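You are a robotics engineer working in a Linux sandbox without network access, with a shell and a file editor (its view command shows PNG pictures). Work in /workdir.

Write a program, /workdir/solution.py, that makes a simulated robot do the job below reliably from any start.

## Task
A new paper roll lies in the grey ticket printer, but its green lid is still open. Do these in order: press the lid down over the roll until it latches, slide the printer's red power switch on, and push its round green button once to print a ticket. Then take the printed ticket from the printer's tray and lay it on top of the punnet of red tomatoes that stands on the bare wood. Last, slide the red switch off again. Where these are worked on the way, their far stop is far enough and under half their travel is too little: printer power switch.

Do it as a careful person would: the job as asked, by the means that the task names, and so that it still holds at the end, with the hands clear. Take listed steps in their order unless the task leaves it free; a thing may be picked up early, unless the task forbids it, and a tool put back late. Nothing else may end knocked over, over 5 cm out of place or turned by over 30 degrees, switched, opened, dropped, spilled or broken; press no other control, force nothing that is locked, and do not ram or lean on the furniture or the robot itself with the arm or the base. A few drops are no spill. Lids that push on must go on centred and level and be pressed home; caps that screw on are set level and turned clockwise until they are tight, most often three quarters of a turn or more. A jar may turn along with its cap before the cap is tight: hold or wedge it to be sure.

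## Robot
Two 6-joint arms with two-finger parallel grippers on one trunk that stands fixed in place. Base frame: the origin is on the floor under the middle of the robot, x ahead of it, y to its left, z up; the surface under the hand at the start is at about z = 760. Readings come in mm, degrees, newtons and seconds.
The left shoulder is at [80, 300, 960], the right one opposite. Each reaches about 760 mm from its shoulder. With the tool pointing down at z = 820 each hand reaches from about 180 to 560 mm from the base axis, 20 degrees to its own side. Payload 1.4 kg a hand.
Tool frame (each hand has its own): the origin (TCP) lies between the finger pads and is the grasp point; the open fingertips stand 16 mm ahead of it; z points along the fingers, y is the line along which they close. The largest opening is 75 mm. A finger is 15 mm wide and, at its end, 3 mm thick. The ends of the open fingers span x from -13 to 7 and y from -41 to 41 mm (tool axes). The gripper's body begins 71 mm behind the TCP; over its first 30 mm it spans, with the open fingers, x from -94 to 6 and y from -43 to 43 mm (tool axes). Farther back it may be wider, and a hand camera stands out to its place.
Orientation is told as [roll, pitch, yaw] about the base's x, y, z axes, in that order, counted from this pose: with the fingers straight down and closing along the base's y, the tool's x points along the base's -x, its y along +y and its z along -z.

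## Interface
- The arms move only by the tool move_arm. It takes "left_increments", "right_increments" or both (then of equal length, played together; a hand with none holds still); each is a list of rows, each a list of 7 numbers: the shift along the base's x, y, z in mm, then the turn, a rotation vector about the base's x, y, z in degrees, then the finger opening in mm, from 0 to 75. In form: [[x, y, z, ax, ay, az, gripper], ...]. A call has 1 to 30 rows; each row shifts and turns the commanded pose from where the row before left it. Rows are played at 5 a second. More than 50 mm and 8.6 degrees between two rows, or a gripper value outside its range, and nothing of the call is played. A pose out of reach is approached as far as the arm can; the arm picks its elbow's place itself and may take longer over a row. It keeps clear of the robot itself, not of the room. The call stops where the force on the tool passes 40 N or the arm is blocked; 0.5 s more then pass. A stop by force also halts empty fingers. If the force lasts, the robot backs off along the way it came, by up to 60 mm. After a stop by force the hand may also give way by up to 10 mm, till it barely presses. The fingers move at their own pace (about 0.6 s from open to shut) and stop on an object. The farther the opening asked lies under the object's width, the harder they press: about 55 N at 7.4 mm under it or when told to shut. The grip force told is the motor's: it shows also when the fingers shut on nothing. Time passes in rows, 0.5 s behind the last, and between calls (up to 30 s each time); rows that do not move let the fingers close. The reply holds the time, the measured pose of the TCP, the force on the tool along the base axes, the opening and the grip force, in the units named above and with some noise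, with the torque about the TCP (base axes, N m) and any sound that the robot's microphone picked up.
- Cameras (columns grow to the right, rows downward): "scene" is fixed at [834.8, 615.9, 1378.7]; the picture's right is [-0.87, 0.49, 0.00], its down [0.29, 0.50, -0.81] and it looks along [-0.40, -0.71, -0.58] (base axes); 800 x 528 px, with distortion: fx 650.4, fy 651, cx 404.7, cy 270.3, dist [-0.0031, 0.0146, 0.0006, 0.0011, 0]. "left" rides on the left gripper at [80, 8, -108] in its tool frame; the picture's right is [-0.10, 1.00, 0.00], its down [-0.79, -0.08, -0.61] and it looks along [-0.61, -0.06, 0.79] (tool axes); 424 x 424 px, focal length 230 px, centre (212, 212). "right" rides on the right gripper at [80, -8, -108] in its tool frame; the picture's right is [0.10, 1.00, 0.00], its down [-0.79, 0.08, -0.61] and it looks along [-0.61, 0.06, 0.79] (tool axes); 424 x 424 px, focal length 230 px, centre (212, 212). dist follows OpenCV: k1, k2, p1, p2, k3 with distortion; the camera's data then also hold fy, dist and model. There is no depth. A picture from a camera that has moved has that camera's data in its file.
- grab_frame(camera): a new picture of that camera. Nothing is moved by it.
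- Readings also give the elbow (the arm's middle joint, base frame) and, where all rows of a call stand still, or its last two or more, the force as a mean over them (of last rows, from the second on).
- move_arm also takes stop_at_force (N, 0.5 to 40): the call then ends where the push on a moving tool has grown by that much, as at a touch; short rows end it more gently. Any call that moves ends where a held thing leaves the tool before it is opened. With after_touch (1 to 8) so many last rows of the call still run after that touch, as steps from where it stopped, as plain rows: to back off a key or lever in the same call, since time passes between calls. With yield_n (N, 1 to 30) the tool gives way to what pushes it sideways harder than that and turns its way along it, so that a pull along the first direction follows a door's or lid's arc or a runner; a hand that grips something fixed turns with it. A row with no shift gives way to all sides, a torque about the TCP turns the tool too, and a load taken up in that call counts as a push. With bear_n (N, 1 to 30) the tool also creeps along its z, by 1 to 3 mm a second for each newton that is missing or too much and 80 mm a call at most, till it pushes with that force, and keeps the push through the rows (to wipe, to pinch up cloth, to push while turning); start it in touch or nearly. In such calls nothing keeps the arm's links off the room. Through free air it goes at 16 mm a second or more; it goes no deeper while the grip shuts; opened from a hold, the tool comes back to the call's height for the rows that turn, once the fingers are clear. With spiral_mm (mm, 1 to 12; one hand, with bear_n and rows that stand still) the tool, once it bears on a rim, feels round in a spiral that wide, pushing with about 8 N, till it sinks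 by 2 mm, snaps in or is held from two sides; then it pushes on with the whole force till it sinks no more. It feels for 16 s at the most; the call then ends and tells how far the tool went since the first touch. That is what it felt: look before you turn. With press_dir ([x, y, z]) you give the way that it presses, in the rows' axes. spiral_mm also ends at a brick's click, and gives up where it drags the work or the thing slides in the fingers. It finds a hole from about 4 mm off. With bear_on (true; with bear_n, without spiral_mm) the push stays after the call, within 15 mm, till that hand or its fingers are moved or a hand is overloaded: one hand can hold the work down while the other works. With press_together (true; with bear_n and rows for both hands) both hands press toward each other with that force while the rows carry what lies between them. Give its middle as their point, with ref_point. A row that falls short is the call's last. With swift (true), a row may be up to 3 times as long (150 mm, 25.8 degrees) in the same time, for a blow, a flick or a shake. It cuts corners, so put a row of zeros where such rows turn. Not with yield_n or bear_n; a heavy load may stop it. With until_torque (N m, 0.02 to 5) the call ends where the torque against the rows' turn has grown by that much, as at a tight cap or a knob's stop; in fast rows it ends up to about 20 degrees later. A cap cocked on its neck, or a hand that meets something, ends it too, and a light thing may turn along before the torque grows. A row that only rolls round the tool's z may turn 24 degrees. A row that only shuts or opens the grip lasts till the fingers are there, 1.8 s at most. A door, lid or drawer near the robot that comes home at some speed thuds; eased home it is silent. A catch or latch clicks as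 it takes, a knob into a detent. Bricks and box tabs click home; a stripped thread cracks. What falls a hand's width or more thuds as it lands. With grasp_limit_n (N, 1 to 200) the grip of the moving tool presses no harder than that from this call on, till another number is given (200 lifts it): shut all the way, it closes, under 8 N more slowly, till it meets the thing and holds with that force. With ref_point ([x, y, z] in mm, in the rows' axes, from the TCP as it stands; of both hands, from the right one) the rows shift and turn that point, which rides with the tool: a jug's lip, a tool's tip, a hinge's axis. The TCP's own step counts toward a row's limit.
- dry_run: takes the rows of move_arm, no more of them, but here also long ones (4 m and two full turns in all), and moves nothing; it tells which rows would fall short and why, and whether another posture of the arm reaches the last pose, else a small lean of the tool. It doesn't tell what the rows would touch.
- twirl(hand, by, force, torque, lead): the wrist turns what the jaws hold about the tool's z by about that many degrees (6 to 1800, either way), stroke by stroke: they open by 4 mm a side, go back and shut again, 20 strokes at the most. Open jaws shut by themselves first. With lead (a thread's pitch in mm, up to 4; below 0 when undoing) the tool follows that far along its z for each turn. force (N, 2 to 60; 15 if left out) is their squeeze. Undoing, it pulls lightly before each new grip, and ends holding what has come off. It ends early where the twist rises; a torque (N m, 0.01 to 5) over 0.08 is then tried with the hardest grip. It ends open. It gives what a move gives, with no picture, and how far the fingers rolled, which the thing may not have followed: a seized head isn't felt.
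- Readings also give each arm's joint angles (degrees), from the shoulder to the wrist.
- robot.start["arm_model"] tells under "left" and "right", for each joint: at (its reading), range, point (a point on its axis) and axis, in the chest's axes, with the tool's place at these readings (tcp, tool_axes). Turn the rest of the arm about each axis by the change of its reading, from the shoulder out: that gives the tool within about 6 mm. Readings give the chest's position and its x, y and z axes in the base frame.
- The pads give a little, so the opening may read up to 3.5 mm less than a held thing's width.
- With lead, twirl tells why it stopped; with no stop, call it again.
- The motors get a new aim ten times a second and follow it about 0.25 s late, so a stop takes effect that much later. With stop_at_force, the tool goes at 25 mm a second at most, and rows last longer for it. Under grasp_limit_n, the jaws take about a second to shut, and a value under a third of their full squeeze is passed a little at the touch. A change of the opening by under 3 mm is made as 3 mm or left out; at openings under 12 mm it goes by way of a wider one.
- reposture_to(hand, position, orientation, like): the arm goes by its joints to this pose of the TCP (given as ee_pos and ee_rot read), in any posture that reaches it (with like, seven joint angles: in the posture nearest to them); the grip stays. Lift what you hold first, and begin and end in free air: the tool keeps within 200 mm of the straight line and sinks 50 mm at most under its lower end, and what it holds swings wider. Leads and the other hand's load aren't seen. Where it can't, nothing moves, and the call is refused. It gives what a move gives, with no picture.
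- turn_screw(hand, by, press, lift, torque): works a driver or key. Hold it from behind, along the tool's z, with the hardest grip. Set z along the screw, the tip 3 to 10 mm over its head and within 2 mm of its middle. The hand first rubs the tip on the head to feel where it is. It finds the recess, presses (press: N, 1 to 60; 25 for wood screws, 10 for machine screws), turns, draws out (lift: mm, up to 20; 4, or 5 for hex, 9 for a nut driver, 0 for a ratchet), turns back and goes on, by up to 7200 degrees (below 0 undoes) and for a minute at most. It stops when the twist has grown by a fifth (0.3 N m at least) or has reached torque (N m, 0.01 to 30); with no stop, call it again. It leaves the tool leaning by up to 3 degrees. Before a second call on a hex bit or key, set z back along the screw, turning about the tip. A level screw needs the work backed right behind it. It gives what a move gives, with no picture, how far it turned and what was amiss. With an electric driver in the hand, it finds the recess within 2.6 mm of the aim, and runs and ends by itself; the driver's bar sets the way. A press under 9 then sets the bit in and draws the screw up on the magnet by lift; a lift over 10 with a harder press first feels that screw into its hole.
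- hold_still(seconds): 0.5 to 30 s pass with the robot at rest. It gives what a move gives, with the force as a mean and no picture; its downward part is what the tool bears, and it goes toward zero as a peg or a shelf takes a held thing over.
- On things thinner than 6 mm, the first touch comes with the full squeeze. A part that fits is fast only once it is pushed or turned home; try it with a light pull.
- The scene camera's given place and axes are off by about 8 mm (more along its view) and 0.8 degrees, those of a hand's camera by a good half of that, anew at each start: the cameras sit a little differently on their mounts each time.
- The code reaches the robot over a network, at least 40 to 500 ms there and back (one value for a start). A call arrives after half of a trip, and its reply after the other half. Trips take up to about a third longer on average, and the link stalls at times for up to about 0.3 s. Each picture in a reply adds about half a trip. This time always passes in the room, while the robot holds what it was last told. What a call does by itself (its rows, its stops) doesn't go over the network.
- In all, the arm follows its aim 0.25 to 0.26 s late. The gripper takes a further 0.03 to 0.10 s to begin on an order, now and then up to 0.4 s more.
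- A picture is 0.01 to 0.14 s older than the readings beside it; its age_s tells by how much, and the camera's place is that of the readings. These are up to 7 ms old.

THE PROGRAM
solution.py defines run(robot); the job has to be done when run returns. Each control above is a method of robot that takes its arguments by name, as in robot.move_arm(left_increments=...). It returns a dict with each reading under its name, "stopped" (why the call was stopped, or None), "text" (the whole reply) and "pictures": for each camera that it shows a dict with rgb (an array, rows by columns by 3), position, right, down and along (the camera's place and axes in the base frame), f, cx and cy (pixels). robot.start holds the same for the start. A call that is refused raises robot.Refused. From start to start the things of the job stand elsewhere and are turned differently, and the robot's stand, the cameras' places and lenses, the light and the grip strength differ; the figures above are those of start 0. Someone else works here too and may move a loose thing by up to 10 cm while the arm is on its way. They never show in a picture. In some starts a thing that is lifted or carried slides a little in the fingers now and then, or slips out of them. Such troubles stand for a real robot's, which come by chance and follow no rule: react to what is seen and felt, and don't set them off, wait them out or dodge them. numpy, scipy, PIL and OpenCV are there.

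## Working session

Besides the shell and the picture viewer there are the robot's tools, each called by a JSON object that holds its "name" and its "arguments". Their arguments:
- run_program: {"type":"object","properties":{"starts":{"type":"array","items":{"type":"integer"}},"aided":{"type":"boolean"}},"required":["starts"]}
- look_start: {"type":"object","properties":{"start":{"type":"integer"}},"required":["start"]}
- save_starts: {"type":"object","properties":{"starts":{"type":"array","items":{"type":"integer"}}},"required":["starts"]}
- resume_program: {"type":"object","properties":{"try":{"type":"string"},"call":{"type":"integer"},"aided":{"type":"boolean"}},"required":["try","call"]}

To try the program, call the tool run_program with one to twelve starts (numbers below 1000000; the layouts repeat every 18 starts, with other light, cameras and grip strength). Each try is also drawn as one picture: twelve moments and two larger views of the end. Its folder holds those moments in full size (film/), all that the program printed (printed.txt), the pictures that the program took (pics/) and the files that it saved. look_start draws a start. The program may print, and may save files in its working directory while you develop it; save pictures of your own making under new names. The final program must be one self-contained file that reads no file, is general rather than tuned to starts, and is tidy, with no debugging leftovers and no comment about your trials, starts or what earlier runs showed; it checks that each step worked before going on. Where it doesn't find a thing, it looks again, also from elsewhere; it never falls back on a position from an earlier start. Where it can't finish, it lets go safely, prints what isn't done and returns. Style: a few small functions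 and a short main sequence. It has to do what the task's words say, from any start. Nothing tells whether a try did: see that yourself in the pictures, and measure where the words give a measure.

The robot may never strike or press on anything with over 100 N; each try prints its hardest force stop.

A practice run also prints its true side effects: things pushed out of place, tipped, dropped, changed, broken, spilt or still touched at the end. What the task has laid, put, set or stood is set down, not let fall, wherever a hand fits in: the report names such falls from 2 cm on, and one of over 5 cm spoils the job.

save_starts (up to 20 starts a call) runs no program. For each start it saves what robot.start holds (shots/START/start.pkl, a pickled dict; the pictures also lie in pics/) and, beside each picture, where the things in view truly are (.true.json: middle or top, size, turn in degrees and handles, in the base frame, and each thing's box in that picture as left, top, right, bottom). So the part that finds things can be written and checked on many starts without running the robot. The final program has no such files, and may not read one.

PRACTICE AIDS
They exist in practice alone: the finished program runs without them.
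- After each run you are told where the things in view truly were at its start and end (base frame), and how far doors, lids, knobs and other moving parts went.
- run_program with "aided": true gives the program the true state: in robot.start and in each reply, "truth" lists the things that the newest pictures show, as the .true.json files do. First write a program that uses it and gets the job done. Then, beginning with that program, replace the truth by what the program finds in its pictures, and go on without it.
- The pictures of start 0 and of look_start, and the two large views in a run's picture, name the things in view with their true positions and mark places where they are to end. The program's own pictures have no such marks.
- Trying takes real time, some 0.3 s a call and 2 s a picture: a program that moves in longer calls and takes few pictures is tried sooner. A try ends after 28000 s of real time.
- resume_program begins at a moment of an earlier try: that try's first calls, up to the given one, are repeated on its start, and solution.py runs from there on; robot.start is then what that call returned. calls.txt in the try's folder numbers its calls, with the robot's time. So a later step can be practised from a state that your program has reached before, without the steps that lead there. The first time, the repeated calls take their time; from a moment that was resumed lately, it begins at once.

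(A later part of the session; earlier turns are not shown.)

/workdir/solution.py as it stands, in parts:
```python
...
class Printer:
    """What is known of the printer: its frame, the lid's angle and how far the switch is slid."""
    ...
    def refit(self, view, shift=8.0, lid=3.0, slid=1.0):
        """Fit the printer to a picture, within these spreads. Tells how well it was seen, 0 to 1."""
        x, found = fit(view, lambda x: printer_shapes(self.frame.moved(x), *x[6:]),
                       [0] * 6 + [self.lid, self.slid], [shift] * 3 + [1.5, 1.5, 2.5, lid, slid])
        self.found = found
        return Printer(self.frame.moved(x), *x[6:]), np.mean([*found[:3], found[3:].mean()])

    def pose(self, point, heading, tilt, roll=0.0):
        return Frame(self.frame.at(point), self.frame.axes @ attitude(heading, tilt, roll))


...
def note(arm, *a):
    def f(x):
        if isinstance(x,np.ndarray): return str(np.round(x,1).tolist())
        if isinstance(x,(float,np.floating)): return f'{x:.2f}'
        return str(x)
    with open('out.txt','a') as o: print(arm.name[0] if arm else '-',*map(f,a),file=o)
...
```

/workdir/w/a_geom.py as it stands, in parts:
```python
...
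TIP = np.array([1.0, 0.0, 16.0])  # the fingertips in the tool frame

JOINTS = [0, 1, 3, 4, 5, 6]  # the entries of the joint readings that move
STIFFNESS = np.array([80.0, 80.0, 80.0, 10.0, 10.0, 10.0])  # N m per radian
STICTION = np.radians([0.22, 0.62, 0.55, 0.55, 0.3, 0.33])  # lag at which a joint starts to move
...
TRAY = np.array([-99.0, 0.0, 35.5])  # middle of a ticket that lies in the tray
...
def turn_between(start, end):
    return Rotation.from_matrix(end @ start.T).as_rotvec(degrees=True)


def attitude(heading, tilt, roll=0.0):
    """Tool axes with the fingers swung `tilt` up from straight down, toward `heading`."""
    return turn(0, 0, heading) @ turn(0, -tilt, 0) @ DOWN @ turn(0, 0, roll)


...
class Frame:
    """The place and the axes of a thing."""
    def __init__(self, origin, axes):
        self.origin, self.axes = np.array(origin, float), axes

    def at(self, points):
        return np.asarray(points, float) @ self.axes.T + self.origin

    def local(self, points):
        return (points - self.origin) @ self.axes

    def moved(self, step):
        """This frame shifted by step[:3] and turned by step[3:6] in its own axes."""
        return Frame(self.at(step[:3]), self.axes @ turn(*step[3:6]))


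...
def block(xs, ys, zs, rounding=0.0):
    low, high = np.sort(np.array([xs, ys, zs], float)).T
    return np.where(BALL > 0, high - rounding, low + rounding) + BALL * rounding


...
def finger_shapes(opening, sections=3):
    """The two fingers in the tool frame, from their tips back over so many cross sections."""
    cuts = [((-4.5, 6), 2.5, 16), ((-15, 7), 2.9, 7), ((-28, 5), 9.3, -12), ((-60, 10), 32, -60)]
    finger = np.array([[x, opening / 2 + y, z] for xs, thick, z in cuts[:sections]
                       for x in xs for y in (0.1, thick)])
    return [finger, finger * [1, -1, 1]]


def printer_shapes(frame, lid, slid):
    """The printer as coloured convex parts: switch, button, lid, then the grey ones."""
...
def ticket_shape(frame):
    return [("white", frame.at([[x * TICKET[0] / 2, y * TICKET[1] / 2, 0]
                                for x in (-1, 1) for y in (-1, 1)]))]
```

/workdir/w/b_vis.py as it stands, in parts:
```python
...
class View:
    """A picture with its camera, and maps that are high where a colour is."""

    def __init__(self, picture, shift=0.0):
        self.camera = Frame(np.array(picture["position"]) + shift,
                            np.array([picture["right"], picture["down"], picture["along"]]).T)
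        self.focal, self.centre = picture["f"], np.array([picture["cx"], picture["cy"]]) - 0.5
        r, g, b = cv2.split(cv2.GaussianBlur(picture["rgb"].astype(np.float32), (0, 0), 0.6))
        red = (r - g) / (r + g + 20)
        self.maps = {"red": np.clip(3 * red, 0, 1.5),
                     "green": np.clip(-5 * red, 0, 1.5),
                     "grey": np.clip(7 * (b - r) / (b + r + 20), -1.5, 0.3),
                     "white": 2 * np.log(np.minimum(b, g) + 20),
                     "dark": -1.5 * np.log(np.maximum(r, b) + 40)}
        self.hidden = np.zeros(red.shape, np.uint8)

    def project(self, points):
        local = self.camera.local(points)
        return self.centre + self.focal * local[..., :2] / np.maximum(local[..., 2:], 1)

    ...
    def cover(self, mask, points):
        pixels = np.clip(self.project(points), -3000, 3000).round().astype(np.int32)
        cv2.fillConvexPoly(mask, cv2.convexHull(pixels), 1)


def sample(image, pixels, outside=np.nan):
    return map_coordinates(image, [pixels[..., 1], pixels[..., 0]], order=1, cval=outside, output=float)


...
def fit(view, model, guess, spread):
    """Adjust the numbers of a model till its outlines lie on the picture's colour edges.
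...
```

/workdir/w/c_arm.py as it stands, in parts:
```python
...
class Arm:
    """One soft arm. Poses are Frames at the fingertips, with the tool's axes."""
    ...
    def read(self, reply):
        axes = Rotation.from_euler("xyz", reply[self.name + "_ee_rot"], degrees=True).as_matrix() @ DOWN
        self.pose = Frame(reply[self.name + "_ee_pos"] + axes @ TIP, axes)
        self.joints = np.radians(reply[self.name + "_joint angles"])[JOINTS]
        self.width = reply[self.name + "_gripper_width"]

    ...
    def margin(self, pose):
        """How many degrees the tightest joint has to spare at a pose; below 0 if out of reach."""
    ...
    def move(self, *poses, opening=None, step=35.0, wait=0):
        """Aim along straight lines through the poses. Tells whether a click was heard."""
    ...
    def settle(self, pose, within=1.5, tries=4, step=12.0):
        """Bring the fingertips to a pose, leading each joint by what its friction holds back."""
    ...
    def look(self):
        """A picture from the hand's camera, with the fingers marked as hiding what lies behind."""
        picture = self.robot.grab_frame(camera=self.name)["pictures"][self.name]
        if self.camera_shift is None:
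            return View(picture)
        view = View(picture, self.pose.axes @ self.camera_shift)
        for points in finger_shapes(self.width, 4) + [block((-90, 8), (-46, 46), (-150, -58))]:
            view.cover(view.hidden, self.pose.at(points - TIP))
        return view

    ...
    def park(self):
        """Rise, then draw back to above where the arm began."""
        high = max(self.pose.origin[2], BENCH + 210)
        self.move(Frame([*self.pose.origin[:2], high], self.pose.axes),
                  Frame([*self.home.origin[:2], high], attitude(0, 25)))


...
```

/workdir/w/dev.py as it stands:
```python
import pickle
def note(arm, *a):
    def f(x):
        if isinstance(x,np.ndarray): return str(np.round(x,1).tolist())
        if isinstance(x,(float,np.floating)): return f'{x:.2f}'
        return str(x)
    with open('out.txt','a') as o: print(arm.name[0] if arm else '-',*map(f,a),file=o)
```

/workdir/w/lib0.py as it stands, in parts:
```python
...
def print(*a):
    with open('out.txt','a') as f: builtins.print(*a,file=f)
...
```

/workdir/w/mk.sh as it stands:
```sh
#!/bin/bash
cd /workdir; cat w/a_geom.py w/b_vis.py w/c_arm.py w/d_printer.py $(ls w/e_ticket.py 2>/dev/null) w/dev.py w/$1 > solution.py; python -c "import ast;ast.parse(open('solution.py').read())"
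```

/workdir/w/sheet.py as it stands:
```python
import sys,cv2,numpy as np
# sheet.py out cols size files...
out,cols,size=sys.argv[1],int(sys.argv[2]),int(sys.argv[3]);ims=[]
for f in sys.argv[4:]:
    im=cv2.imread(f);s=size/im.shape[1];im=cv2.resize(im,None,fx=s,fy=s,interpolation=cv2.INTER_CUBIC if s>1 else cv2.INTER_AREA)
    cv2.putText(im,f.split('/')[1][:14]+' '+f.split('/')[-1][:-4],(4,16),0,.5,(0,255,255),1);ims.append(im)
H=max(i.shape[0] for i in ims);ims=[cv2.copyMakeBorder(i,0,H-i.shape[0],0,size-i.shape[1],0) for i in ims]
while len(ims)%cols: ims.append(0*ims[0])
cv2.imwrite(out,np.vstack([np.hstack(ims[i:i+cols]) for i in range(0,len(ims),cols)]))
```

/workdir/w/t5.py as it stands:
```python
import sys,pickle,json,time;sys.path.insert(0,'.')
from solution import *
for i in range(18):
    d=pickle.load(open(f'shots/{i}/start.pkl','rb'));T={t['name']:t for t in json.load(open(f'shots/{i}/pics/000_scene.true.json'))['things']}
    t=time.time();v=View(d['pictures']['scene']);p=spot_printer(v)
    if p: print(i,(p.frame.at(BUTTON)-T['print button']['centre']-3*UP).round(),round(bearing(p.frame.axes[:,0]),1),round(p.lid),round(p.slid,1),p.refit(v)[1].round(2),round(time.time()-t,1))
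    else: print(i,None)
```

View /workdir/w/z.png

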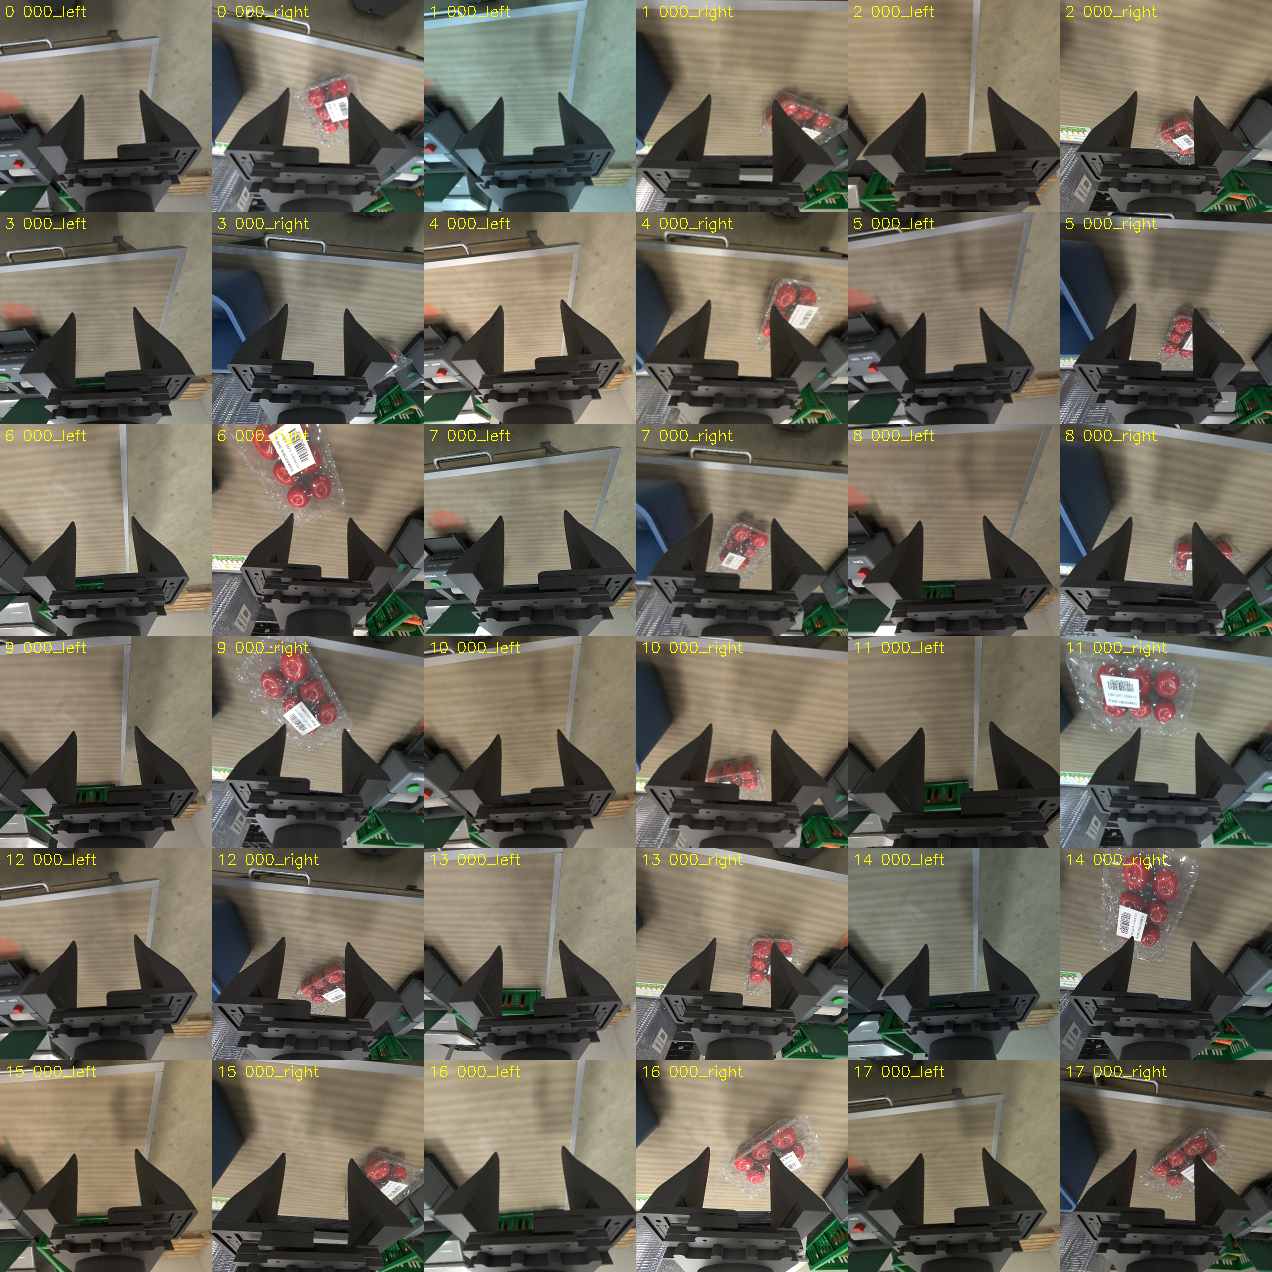

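```bash
cd /workdir; python - <<'E'
s=open('w/b_vis.py').read()
s=s.replace("""    def __init__(self, picture, shift=0.0):
""","""    def __init__(self, picture, shift=0.0, neutral=np.s_[::4, ::4]):
""")
s=s.replace("""        r, g, b = cv2.split(cv2.GaussianBlur(picture["rgb"].astype(np.float32), (0, 0), 0.6))
""","""        rgb = cv2.GaussianBlur(picture["rgb"].astype(np.float32), (0, 0), 0.6) + 0.5
        tint = np.median(rgb[neutral] / rgb[neutral].mean(2, keepdims=True), (0, 1))
        r, g, b = cv2.split(rgb / tint)
""")
open('w/b_vis.py','w').write(s)
s=open('w/c_arm.py').read()
s=s.replace("""            return View(picture)
        view = View(picture, self.pose.axes @ self.camera_shift)
""","""            return View(picture, neutral=GRIPPER_PIXELS)
        view = View(picture, self.pose.axes @ self.camera_shift, GRIPPER_PIXELS)
""")
open('w/c_arm.py','w').write(s)
s=open('w/a_geom.py').read()
s=s.replace("""
JOINTS =""","""GRIPPER_PIXELS = np.s_[340:, 170:255]  # where a hand's camera shows the colourless gripper

JOINTS =""")
open('w/a_geom.py','w').write(s)
E
python w/t5.py 2>&1 | tail -20
cat > w/res.sh <<'E'
#!/bin/bash
# res.sh RUN main.py : embeds the state of RUN
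cd /workdir; w/mk.sh $2; python - "$1" >> solution.py <<'P'
import sys,base64
print('\nSTATE=',base64.b64encode(open(f'runs/{sys.argv[1]}/state.pkl','rb').read()))
print('''
def restore(robot):
    import base64,types
    st=pickle.loads(base64.b64decode(STATE))
    fake=types.SimpleNamespace(start=st['start'])
    arms=[Arm(fake,1),Arm(fake,-1)]
    for a,(o,ax,op,cs) in zip(arms,st['arms']):
        a.robot=robot;a.aim=Frame(o,ax);a.opening=op;a.camera_shift=cs;a.read(robot.start)
    return arms,Printer(Frame(*st['p']),0,0)
''')
P
E
chmod +x w/res.sh
cat > w/x1.py <<'E'
def run(robot):
    (L,R),printer=restore(robot)
    P=lambda p,h=10,t=60: printer.pose(p,h,t,-90)
    for t in (55,60,65,70):
        note(R,'margin',t,[round(R.margin(P([-120,0,40],h,t))) for h in (-10,0,10,20,30)])
    R.park()
    pre=P([-165,0,85],0)
    R.move(Frame(pre.origin+[0,-30,110],pre.axes),opening=40)
    R.move(pre)
    L.move(Frame(printer.frame.at([-110,190,110]),attitude(-90,50)),opening=75)
    L.look()
    v=R.look()
    seen,score=printer.refit(v,shift=12)
    note(R,'fit',seen.frame.origin,turn_between(np.eye(3),seen.frame.axes),score,printer.found)
    st=dict(start=pickle.loads(__import__('base64').b64decode(STATE))['start'],p=(seen.frame.origin,seen.frame.axes),arms=[(a.aim.origin,a.aim.axes,a.opening,a.camera_shift) for a in (L,R)])
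    pickle.dump(st,open('state.pkl','wb'))
    R.move()
    print(robot.dry_run(right_increments=[[-100,0,-30,0,0,0,40],[-100,0,0,0,0,0,40]])['text'])
E
w/res.sh 008_start12 x1.py
```

```text
0 [-3. -9.  1.] -0.9 61 -0.4 0.94 0.8
1 [  9.   4. -10.] 0.6 61 -0.6 0.9 0.7
2 [  2.  11. -14.] -0.5 63 0.6 0.93 0.7
3 [ 2.  2. -7.] -0.0 61 0.5 0.95 1.3
4 [ -0. -15.   6.] 0.2 61 -0.7 0.89 1.2
5 [ 4.  1. -2.] -0.2 61 -0.1 0.92 0.7
6 [  2.   8. -11.] -0.3 61 0.5 0.81 0.8
7 [ 6. -9.  0.] 1.1 62 -0.5 0.9 0.7
8 [ -1. -10.  -5.] 0.6 61 -0.5 0.91 0.7
9 [ -3.  -6. -12.] 0.7 60 0.0 0.85 0.7
10 [ 16.  -6. -12.] -0.6 61 0.0 0.89 0.7
11 [-7. 23.  1.] 0.1 61 0.1 0.83 0.7
12 [ 3.  9. -5.] -0.5 61 0.1 0.9 0.7
13 [ -1.  -5. -16.] -0.7 63 0.2 0.92 0.7
14 [-1. -6. -6.] -0.9 61 0.2 0.8 0.7
15 [  4.   4. -15.] -0.8 63 -0.1 0.93 0.7
16 [-10.   2. -10.] -1.7 59 1.1 0.88 0.7
17 [  8.  -5. -10.] -0.7 61 0.2 0.88 0.7
```

{"name": "resume_program", "arguments": {"try": "runs/008_start12", "call": 44}}

```text
start 12: the program ran to its end; ended at 61 s after 8 calls; force stops 0; side effects: none; picture: runs/009_start12/film.png
truly, at the start (base frame, mm): printer lid middle [686.0, 20.0, 899.0], turned to 59.6 degrees (shut 0.0, open 105.0); printer power switch middle [573.0, 63.0, 859.0], slid to 0.0 (shut 0.0, open 24.0); print button middle [575.0, -12.0, 856.0], slid to -0.0 (shut 0.0, open 3.0); tomato punnet middle [574.0, -270.0, 793.0], turned 136.0 degrees; scrap tub middle [450.0, -535.0, 825.0], turned -88.0 degrees; tools drawer middle [517.0, -405.0, 651.0], slid to 0.0 (shut 0.0, open 340.0); supplies drawer middle [517.0, 85.0, 651.0], slid to 0.0 (shut 0.0, open 340.0); printer lid release lever middle [631.0, -53.0, 834.0], slid to -0.0 (shut 0.0, open 6.0); ticket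 printer middle [596.0, 20.0, 806.0], turned -90.0 degrees; ticket roll middle [656.0, 20.0, 814.0], turned 0.0 degrees
truly, at the end (base frame, mm): printer lid middle [662.0, 20.0, 857.0], turned to 0.2 degrees (shut 0.0, open 105.0); printer power switch middle [573.0, 61.0, 859.0], slid to 2.5 (shut 0.0, open 24.0); print button middle [575.0, -12.0, 856.0], slid to -0.0 (shut 0.0, open 3.0); tomato punnet middle [574.0, -270.0, 793.0], turned 136.0 degrees; ticket printer middle [597.0, 20.0, 806.0], turned -90.0 degrees; printer lid release lever middle [631.0, -53.0, 834.0], slid to -0.0 (shut 0.0, open 6.0); supplies drawer middle [517.0, 85.0, 651.0], slid to 0.0 (shut 0.0, open 340.0); ticket roll middle [656.0, 20.0, 814.0], turned 0.0 degrees
truly, parts that move: printer lid turns from 0 (shut) to 105 (open) degrees: 59.6 at the start, -0 to 59.6 on the way, 0.2 at the end; printer power switch slides from 0 (shut) to 24 (open) mm: 0 at the start, 0 to 24 on the way, 2.5 at the end; print button slides from 0 (shut) to 3 (open) mm: -0 at the start, -0 to 3 on the way, -0 at the end; tools drawer slides from 0 (shut) to 340 (open) mm: 0 at the start, 0 to 0 on the way, 0 at the end; supplies drawer slides from 0 (shut) to 340 (open) mm: 0 at the start, 0 to 0 on the way, 0 at the end; printer lid release lever slides from 0 (shut) to 6 (open) mm: -0 at the start, -0 to -0 on the way, -0 at the end; packing scale tare button slides from 0 (shut) to 2 (open) mm: -0 at the start, -0 to -0 on the way, -0 at the end
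right hand would fall short: row 2 (row 2: the arm would meet the robot's body; short by 74.0 mm and 0.0 degrees; no clear posture reaches the last pose from here)
```

```bash
cd /workdir; cat runs/009_start12/out.txt; cat runs/009_start12/calls.txt | tail -9; ls runs/009_start12/pics | tail; python w/sheet.py w/z.png 2 636 $(ls runs/009_start12/pics/*left.png | tail -1) $(ls runs/009_start12/pics/*right.png | tail -1) $(ls runs/009_start12/film/*.png | tail -3)
```

```text
r margin 55 [40, 47, 53, 44, 35]
r margin 60 [36, 44, 50, 42, 34]
r margin 65 [32, 41, 44, 35, 30]
r margin 70 [29, 38, 34, 25, 20]
r fit [596.3, 32.1, 759.0] [2.3, 0.3, 1.1] 0.71 [0.9, 1.0, 0.5, 0.3, 0.2, 1.0, 0.3]
44 51.1 s move_arm
45 52.5 s move_arm
46 55.7 s move_arm
47 57.0 s move_arm
48 60.0 s move_arm
49 60.0 s grab_frame
50 60.2 s grab_frame
51 61.1 s move_arm
52 61.2 s dry_run
060_left.json
060_left.png
061_right.json
061_right.png
```

View /workdir/w/z.png

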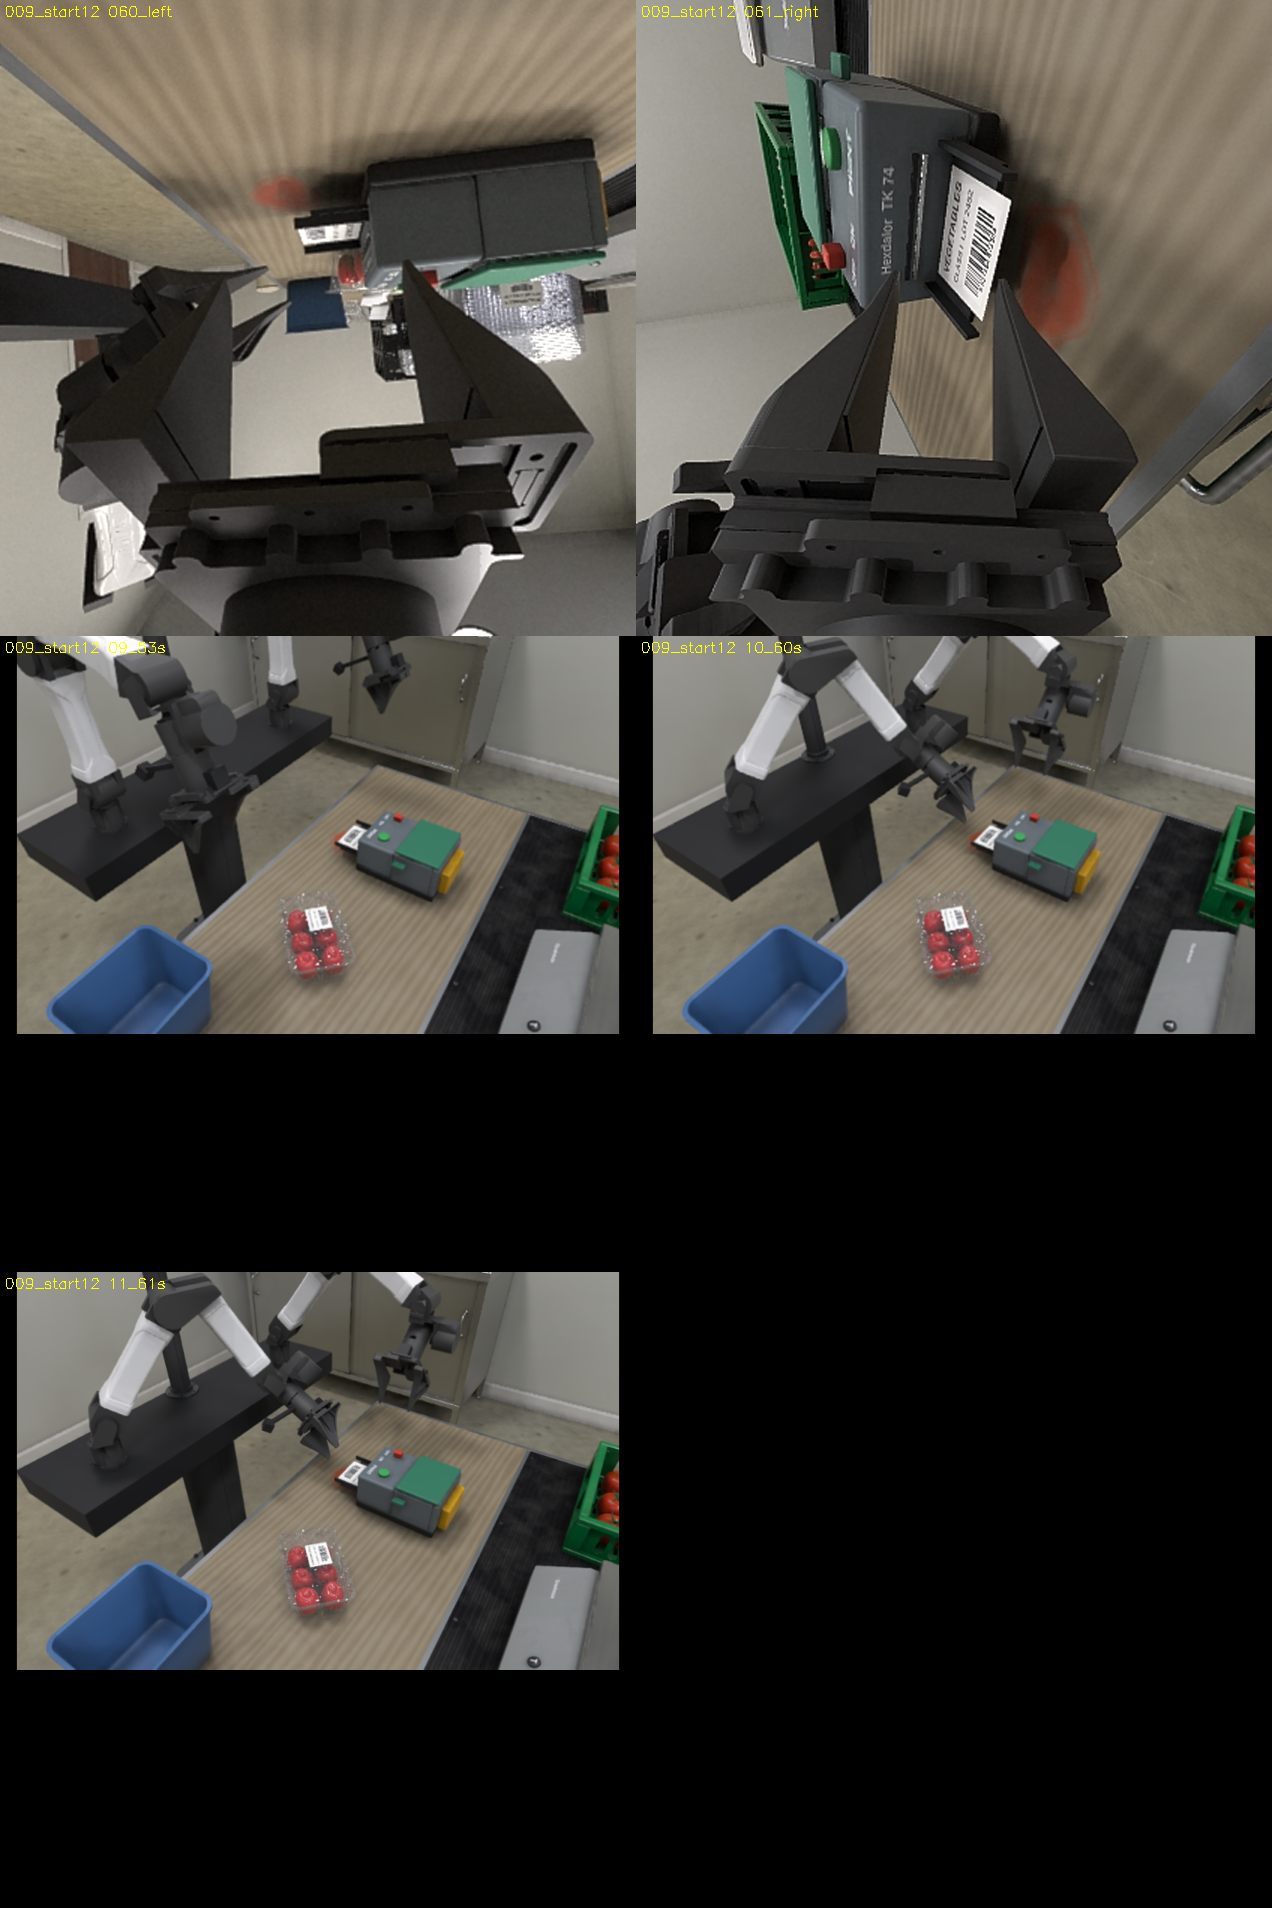

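```bash
cd /workdir; cat >> w/dev.py <<'E'
def dump(robot,arms,printer):
    st=dict(start=pickle.loads(__import__('base64').b64decode(STATE))['start'] if 'STATE' in globals() else {k:v for k,v in robot.start.items() if k!='pictures'},p=(printer.frame.origin,printer.frame.axes),arms=[(a.aim.origin,a.aim.axes,a.opening,a.camera_shift) for a in arms])
    pickle.dump(st,open('state.pkl','wb'))
E
cat > w/x2.py <<'E'
def run(robot):
    (L,R),printer=restore(robot)
    pitch=30;c,s=np.cos(np.radians(pitch)),np.sin(np.radians(pitch))
    def low(x,z,o=40): return printer.pose([x+o/2*s,0,z+o/2*c],0,90-pitch,-90)
    def rep(t): note(R,t,printer.frame.local(R.pose.origin)-[R.width/2*s,0,R.width/2*c],R.width,turn_between(low(0,0).axes,R.pose.axes))
    R.settle(low(-145,24),within=2,step=20);rep('front')
    v=R.look()
    seen,score=printer.refit(v,shift=4)
    note(R,'fit',seen.frame.origin,turn_between(np.eye(3),seen.frame.axes),score,printer.found)
    printer.frame=seen.frame
    R.settle(low(-121,22));rep('under');R.look();L.look()
    R.settle(low(-121,41));rep('up');R.look();L.look()
    R.settle(low(-114.4,40));rep('in');R.look()
    for o in (30,20,12,0): R.move(opening=o)
    rep('shut');R.look();L.look()
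    R.move(Frame(R.aim.origin+[-25,0,40],R.aim.axes),step=10);rep('out');R.look();L.look()
    R.move()
    dump(robot,(L,R),printer)
E
w/res.sh 009_start12 x2.py
```

```text
(no output)
```

{"name": "resume_program", "arguments": {"try": "runs/009_start12", "call": 51}}

```text
start 12: the program ran to its end; ended at 75 s after 23 calls; force stops 0; side effects: none; picture: runs/010_start12/film.png
truly, at the start (base frame, mm): printer lid middle [686.0, 20.0, 899.0], turned to 59.6 degrees (shut 0.0, open 105.0); printer power switch middle [573.0, 63.0, 859.0], slid to 0.0 (shut 0.0, open 24.0); print button middle [575.0, -12.0, 856.0], slid to -0.0 (shut 0.0, open 3.0); tomato punnet middle [574.0, -270.0, 793.0], turned 136.0 degrees; scrap tub middle [450.0, -535.0, 825.0], turned -88.0 degrees; tools drawer middle [517.0, -405.0, 651.0], slid to 0.0 (shut 0.0, open 340.0); supplies drawer middle [517.0, 85.0, 651.0], slid to 0.0 (shut 0.0, open 340.0); printer lid release lever middle [631.0, -53.0, 834.0], slid to -0.0 (shut 0.0, open 6.0); ticket printer middle [596.0, 20.0, 806.0], turned -90.0 degrees; ticket roll middle [656.0, 20.0, 814.0], turned 0.0 degrees
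truly, at the end (base frame, mm): printer lid middle [662.0, 20.0, 857.0], turned to 0.2 degrees (shut 0.0, open 105.0); printer power switch middle [573.0, 61.0, 859.0], slid to 2.4 (shut 0.0, open 24.0); print button middle [575.0, -12.0, 856.0], slid to -0.0 (shut 0.0, open 3.0); tomato punnet middle [574.0, -270.0, 793.0], turned 136.0 degrees; ticket printer middle [597.0, 20.0, 806.0], turned -90.0 degrees; printer lid release lever middle [631.0, -53.0, 834.0], slid to -0.0 (shut 0.0, open 6.0); ticket roll middle [656.0, 20.0, 814.0], turned 0.0 degrees; supplies drawer middle [517.0, 85.0, 651.0], slid to 0.0 (shut 0.0, open 340.0)
truly, parts that move: printer lid turns from 0 (shut) to 105 (open) degrees: 59.6 at the start, 0.2 to 59.6 on the way, 0.2 at the end; printer power switch slides from 0 (shut) to 24 (open) mm: 0 at the start, 0 to 2.5 on the way, 2.4 at the end; print button slides from 0 (shut) to 3 (open) mm: -0 at the start, -0 to -0 on the way, -0 at the end; tools drawer slides from 0 (shut) to 340 (open) mm: 0 at the start, 0 to 0 on the way, 0 at the end; supplies drawer slides from 0 (shut) to 340 (open) mm: 0 at the start, 0 to 0 on the way, 0 at the end; printer lid release lever slides from 0 (shut) to 6 (open) mm: -0 at the start, -0 to -0 on the way, -0 at the end
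```

```bash
cd /workdir; d=$(ls -d runs/* | tail -1); cat $d/out.txt; tail -3 $d/calls.txt; python w/sheet.py w/z.png 4 318 $(ls $d/pics/*right.png $d/pics/*left.png | grep -v /000)
```

```text
r front [-145.0, 1.1, 25.4] 40.10 [0.4, -0.4, -0.2]
r fit [583.7, 26.1, 760.1] [1.7, 1.2, 1.6] 0.54 [0.4, 0.5, 0.9, 0.2, 0.8, 0.5, 0.0]
r under [-121.7, -0.0, 22.2] 40.10 [-0.1, -0.1, -0.2]
r up [-120.4, 0.2, 42.2] 40.10 [0.2, -0.2, -0.3]
r in [-114.9, 0.9, 39.8] 40.10 [0.1, -0.1, 0.2]
r shut [-105.1, 1.4, 57.3] 0.00 [-0.0, -0.1, 0.3]
r out [-127.6, 7.5, 99.6] 0.00 [0.5, -0.6, 0.6]
72 74.1 s grab_frame
73 74.2 s grab_frame
74 75.0 s move_arm
```

View /workdir/w/z.png

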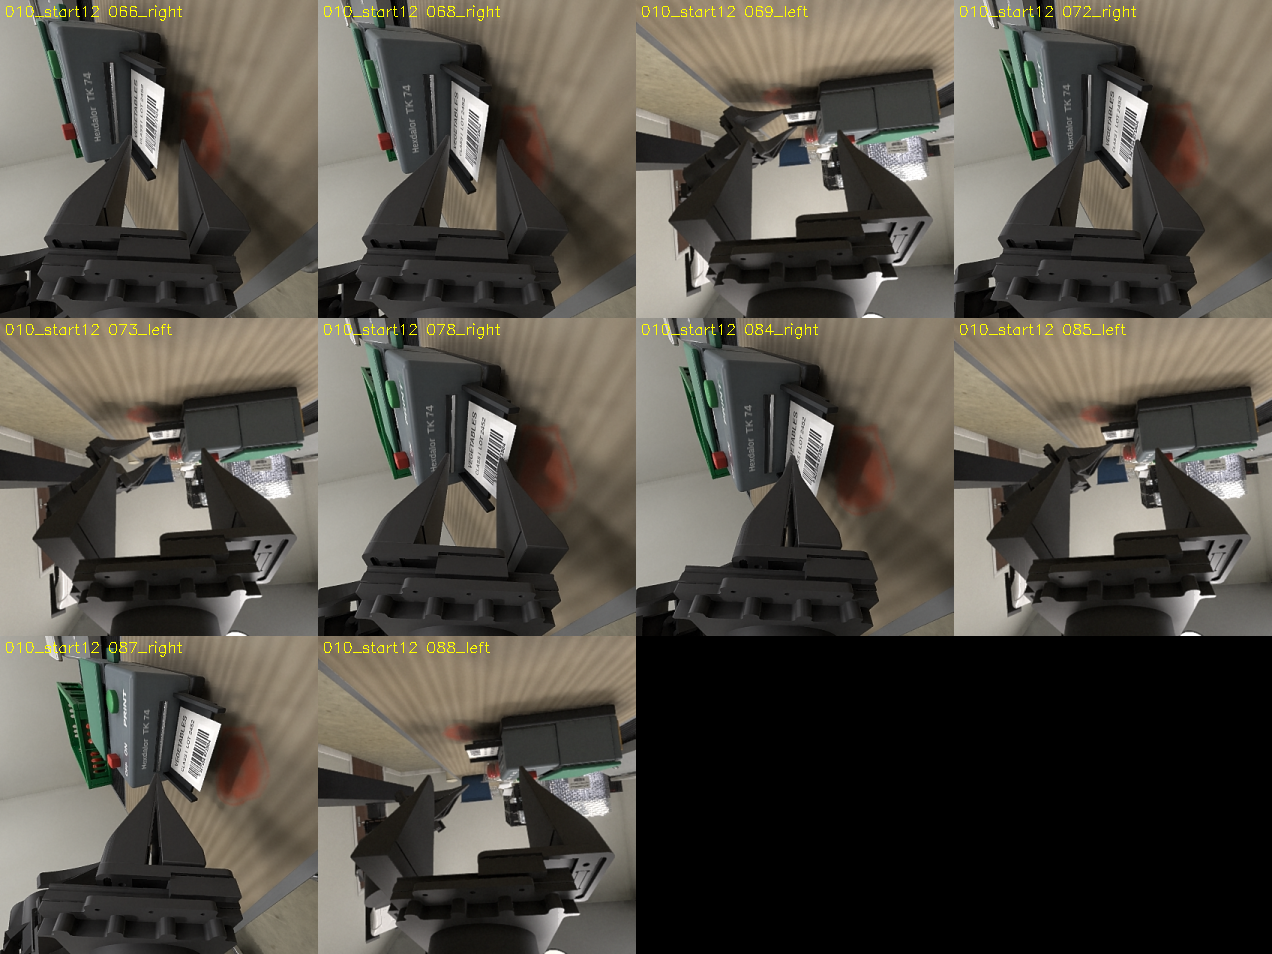

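```bash
cd /workdir; cat runs/010_start12/pics/066_right.json; cat > w/off.py <<'E'
import sys,json,pickle,cv2,numpy as np,glob
src=''.join(open('/workdir/w/'+f).read() for f in ['a_geom.py','b_vis.py','c_arm.py','d_printer.py']+[x.split('/')[-1] for x in glob.glob('/workdir/w/e_*.py')])
exec(src)
def note(*a): pass
# camera nominal in tool frame
def load(f,shift=None,width=None):
    d=json.load(open(f[:-4]+'.json'));d['rgb']=cv2.imread(f)[:,:,::-1].copy()
    if 'scene' in f: v=View(d);v.rgb=d['rgb'];return v
    s=1 if 'left' in f else -1
    ct=np.array([[-.1*s,1,0],[-.79,-.08*s,-.61],[-.61,-.06*s,.79]]).T
    u,_,vt=np.linalg.svd(ct);ct=u@vt
    cb=np.array([d['right'],d['down'],d['along']]).T
    ax=cb@ct.T;tcp=np.array(d['position'])-ax@[80,8*s,-108]
    pose=Frame(tcp+ax@TIP,ax)
    v=View(d,0 if shift is None else ax@shift,GRIPPER_PIXELS);v.rgb=d['rgb'];v.pose=pose
    if width is not None:
        for p in finger_shapes(width,4)+[block((-90,8),(-46,46),(-150,-58))]: v.cover(v.hidden,pose.at(p-TIP))
    return v
def draw(v,shapes,k=2,im=None,col=(0,255,255)):
    if im is None: im=cv2.resize(v.rgb[:,:,::-1],None,fx=k,fy=k,interpolation=cv2.INTER_CUBIC)
    for c,p in shapes:
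        px=((v.project(p)+.5)*k-.5)
        cv2.polylines(im,[(cv2.convexHull(px.astype(np.float32))*16).astype(np.int32)],True,col,1,cv2.LINE_AA,4)
    return im
np.set_printoptions(precision=1,suppress=True,linewidth=170)
E
cat > w/t6.py <<'E'
exec(open('/workdir/w/off.py').read())
st=pickle.load(open('runs/009_start12/state.pkl','rb'));P=Frame(*st['p']);cs=st['arms'][1][3]
ims=[]
for f,w in (('009_start12/pics/061',40),('010_start12/pics/066',40),('010_start12/pics/078',40),('010_start12/pics/087',0)):
    v=load(f'runs/{f}_right.png',cs,w)
    sh=printer_shapes(P,0,2)+ticket_shape(P.moved([*TRAY,0,0,0]))+[('',v.pose.at(f-TIP)) for f in finger_shapes(w)]
    ims.append(draw(v,sh,2.5)[:700,100:740])
cv2.imwrite('w/z.png',np.vstack([np.hstack(ims[:2]),np.hstack(ims[2:])]))
E
python w/t6.py
```

```text
{"position": [359.9, -55.9, 868.5], "right": [-0.496, -0.0638, -0.8659], "down": [-0.5824, 0.7642, 0.2773], "along": [0.644, 0.6419, -0.4162], "f": 229.9, "cx": 212.0, "cy": 212.0, "age_s": 0.031}
```

View /workdir/w/z.png

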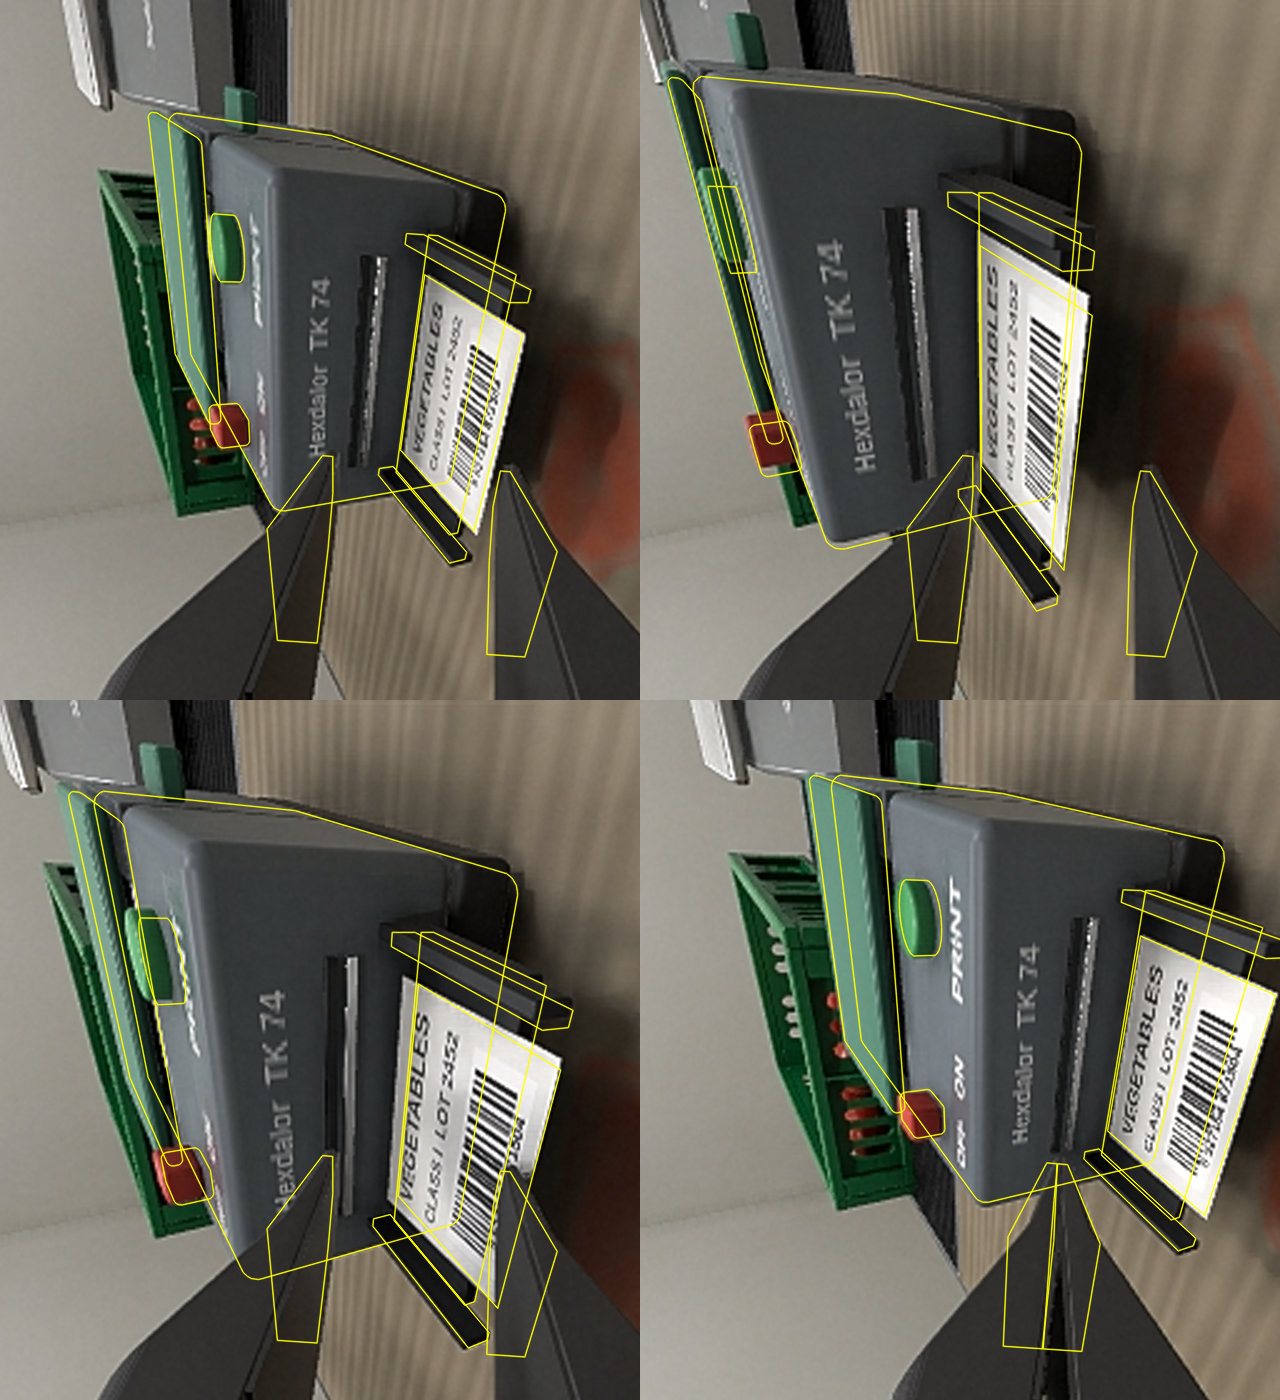

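```bash
cd /workdir; python - <<'E'
s=open('w/b_vis.py').read()
s=s.replace("""                     "white": 2 * np.log(np.minimum(b, g) + 20),
""","""                     "white": 2 * np.log(fill_gaps(np.minimum(b, g), 7) + 20),
""")
s=s.replace("""def sample(image,""","""def fill_gaps(image, width):
    return cv2.morphologyEx(image, cv2.MORPH_CLOSE, cv2.getStructuringElement(cv2.MORPH_ELLIPSE, (width, width)))


def sample(image,""")
open('w/b_vis.py','w').write(s)
E
cat > w/t6.py <<'E'
exec(open('/workdir/w/off.py').read())
st=pickle.load(open('runs/009_start12/state.pkl','rb'));P=Frame(*st['p']);cs=st['arms'][1][3]
T=P.moved([*TRAY,0,0,0])
for f,w in (('009_start12/pics/061',40),('010_start12/pics/066',40),('010_start12/pics/068',40),('010_start12/pics/072',40),('010_start12/pics/078',40),('010_start12/pics/084',0),('010_start12/pics/087',0)):
    v=load(f'runs/{f}_right.png',cs,w)
    x,fo=fit(v,lambda x:ticket_shape(T.moved(x)),[0]*6,[6,6,6,1.5,1.5,2])
    t=T.moved(x)
    def m(x):
        F=t.moved(x);return [('white',F.at([[a*x[6]/2,b*x[7]/2,0] for a in (-1,1) for b in (-1,1)]))]
    x2,f2=fit(v,m,[0]*6+[62,74],[2,2,2,1,1,1,2,.1])
    print(f,x,fo*100,'lowtip',t.local(v.pose.at([0,w/2,0])),t.local(v.pose.at([0,-w/2,0])),x2[6:])
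E
python w/t6.py
```

```text
009_start12/pics/061 [-5.6 -1.8  2.3 -0.   0.9  0.7] [100.] lowtip [-68.2 -12.4  29.1] [-49.5 -10.6  64.4] [62. 74.]
010_start12/pics/066 [-3.1 -5.1  2.3 -0.2  0.7  0.2] [100.] lowtip [-42.4   6.2 -11.8] [-23.1   5.6  23.2] [62. 74.]
010_start12/pics/068 [-2.  -5.1  3.7 -0.   0.6  0.3] [100.] lowtip [-32.8  -2.2 -12.8] [-12.6  -1.8  21.7] [62.1 74. ]
010_start12/pics/072 [-2.5 -5.3  3.9 -0.1  0.9  0.5] [100.] lowtip [-30.9  -1.6   6.4] [-11.   -1.6  41.1] [61.9 74. ]
010_start12/pics/078 [-4.4 -4.2  5.8 -0.3 -2.9  0.8] [100.] lowtip [-23.6  -1.7   3.6] [-1.3 -1.7 36.9] [61.8 74. ]
010_start12/pics/084 [-0.5 -2.8  1.3 -0.5 -0.3  0.1] [100.] lowtip [-17.1  -3.2  24.4] [-17.1  -3.2  24.4] [62. 74.]
010_start12/pics/087 [-4.7 -1.7  3.5  0.1  1.2  0.8] [100.] lowtip [-36.1   3.   63.9] [-36.1   3.   63.9] [61.7 74. ]
```

```bash
cd /workdir; cat > w/x2.py <<'E'
def run(robot):
    (L,R),printer=restore(robot)
    pitch=30;c,s=np.cos(np.radians(pitch)),np.sin(np.radians(pitch))
    T=[printer.frame.moved([*TRAY,0,0,0])]
    def low(x,z,o=40): return Frame(T[0].at([x+o/2*s,0,z+o/2*c]),T[0].axes@attitude(0,90-pitch,-90))
    def rep(t,upd=True):
        v=R.look()
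        x,fo=fit(v,lambda x:ticket_shape(T[0].moved(x)),[0]*6,[5,5,5,1,1,1.5] if upd else [5,5,8,3,12,3])
        F=T[0].moved(x)
        if upd: T[0]=F
        note(R,t,x,fo,T[0].local(R.pose.origin)-[R.width/2*s,0,R.width/2*c],R.width)
    rep('pre')
    R.settle(low(-42,-13),within=2,step=20);rep('front')
    R.settle(low(-22,-13));rep('under');L.look()
    R.settle(low(-22,5));rep('up',0);L.look()
    R.settle(low(-14.5,5));rep('in',0)
    for o in (30,20,12,0): R.move(opening=o)
    rep('shut',0);L.look()
    R.move(Frame(R.aim.origin+[-25,0,40],R.aim.axes),step=10);R.look();L.look()
    R.move()
    dump(robot,(L,R),printer)
E
w/res.sh 009_start12 x2.py
```

```text
(no output)
```

{"name": "resume_program", "arguments": {"try": "runs/009_start12", "call": 51}}

```text
start 12: the program ran to its end; ended at 77 s after 27 calls; force stops 0; side effects: new ticket is still touched; picture: runs/011_start12/film.png
truly, at the start (base frame, mm): printer lid middle [686.0, 20.0, 899.0], turned to 59.6 degrees (shut 0.0, open 105.0); printer power switch middle [573.0, 63.0, 859.0], slid to 0.0 (shut 0.0, open 24.0); print button middle [575.0, -12.0, 856.0], slid to -0.0 (shut 0.0, open 3.0); tomato punnet middle [574.0, -270.0, 793.0], turned 136.0 degrees; scrap tub middle [450.0, -535.0, 825.0], turned -88.0 degrees; tools drawer middle [517.0, -405.0, 651.0], slid to 0.0 (shut 0.0, open 340.0); supplies drawer middle [517.0, 85.0, 651.0], slid to 0.0 (shut 0.0, open 340.0); printer lid release lever middle [631.0, -53.0, 834.0], slid to -0.0 (shut 0.0, open 6.0); ticket printer middle [596.0, 20.0, 806.0], turned -90.0 degrees; ticket roll middle [656.0, 20.0, 814.0], turned 0.0 degrees
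truly, at the end (base frame, mm): printer lid middle [662.0, 20.0, 857.0], turned to 0.2 degrees (shut 0.0, open 105.0); printer power switch middle [573.0, 61.0, 859.0], slid to 2.2 (shut 0.0, open 24.0); print button middle [575.0, -12.0, 856.0], slid to -0.0 (shut 0.0, open 3.0); tomato punnet middle [574.0, -270.0, 793.0], turned 136.0 degrees; ticket printer middle [597.0, 20.0, 806.0], turned -90.0 degrees; printer lid release lever middle [631.0, -52.0, 834.0], slid to -0.0 (shut 0.0, open 6.0); ticket roll middle [656.0, 20.0, 814.0], turned 0.0 degrees
truly, parts that move: printer lid turns from 0 (shut) to 105 (open) degrees: 59.6 at the start, 0.2 to 59.6 on the way, 0.2 at the end; printer power switch slides from 0 (shut) to 24 (open) mm: 0 at the start, 0 to 2.5 on the way, 2.2 at the end; print button slides from 0 (shut) to 3 (open) mm: -0 at the start, -0 to -0 on the way, -0 at the end; tools drawer slides from 0 (shut) to 340 (open) mm: 0 at the start, 0 to 0 on the way, 0 at the end; supplies drawer slides from 0 (shut) to 340 (open) mm: 0 at the start, 0 to 0 on the way, 0 at the end; printer lid release lever slides from 0 (shut) to 6 (open) mm: -0 at the start, -0 to -0 on the way, -0 at the end
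```

```bash
cd /workdir; d=$(ls -d runs/* | tail -1); cat $d/out.txt; tail -1 $d/calls.txt; python w/sheet.py w/z.png 3 424 $(ls $d/pics/*right.png | grep -v /000 | tail -5) $(ls $d/pics/*left.png | tail -1)
```

```text
r pre [-5.1, -1.6, 2.1, 0.1, 0.8, 0.6] [1.0] [-69.2, -10.4, 28.7] 40.10
r front [2.1, -3.6, 1.7, -0.2, -0.1, -0.2] [1.0] [-43.1, 4.2, -13.9] 40.10
r under [0.8, -0.5, -0.5, 0.1, 0.0, 0.0] [1.0] [-22.4, 0.7, -13.1] 40.10
r up [0.3, 3.1, 5.2, 0.1, 6.8, -0.9] [1.0] [-23.2, 0.2, 4.4] 40.10
r in [2.8, 2.0, 6.8, -0.3, 9.2, 0.2] [1.0] [-15.3, 0.3, 4.3] 39.90
r shut [4.0, -7.4, -1.0, 1.1, 16.4, 5.6] [0.4] [-5.2, -1.2, 23.6] 0.00
78 77.5 s move_arm
```

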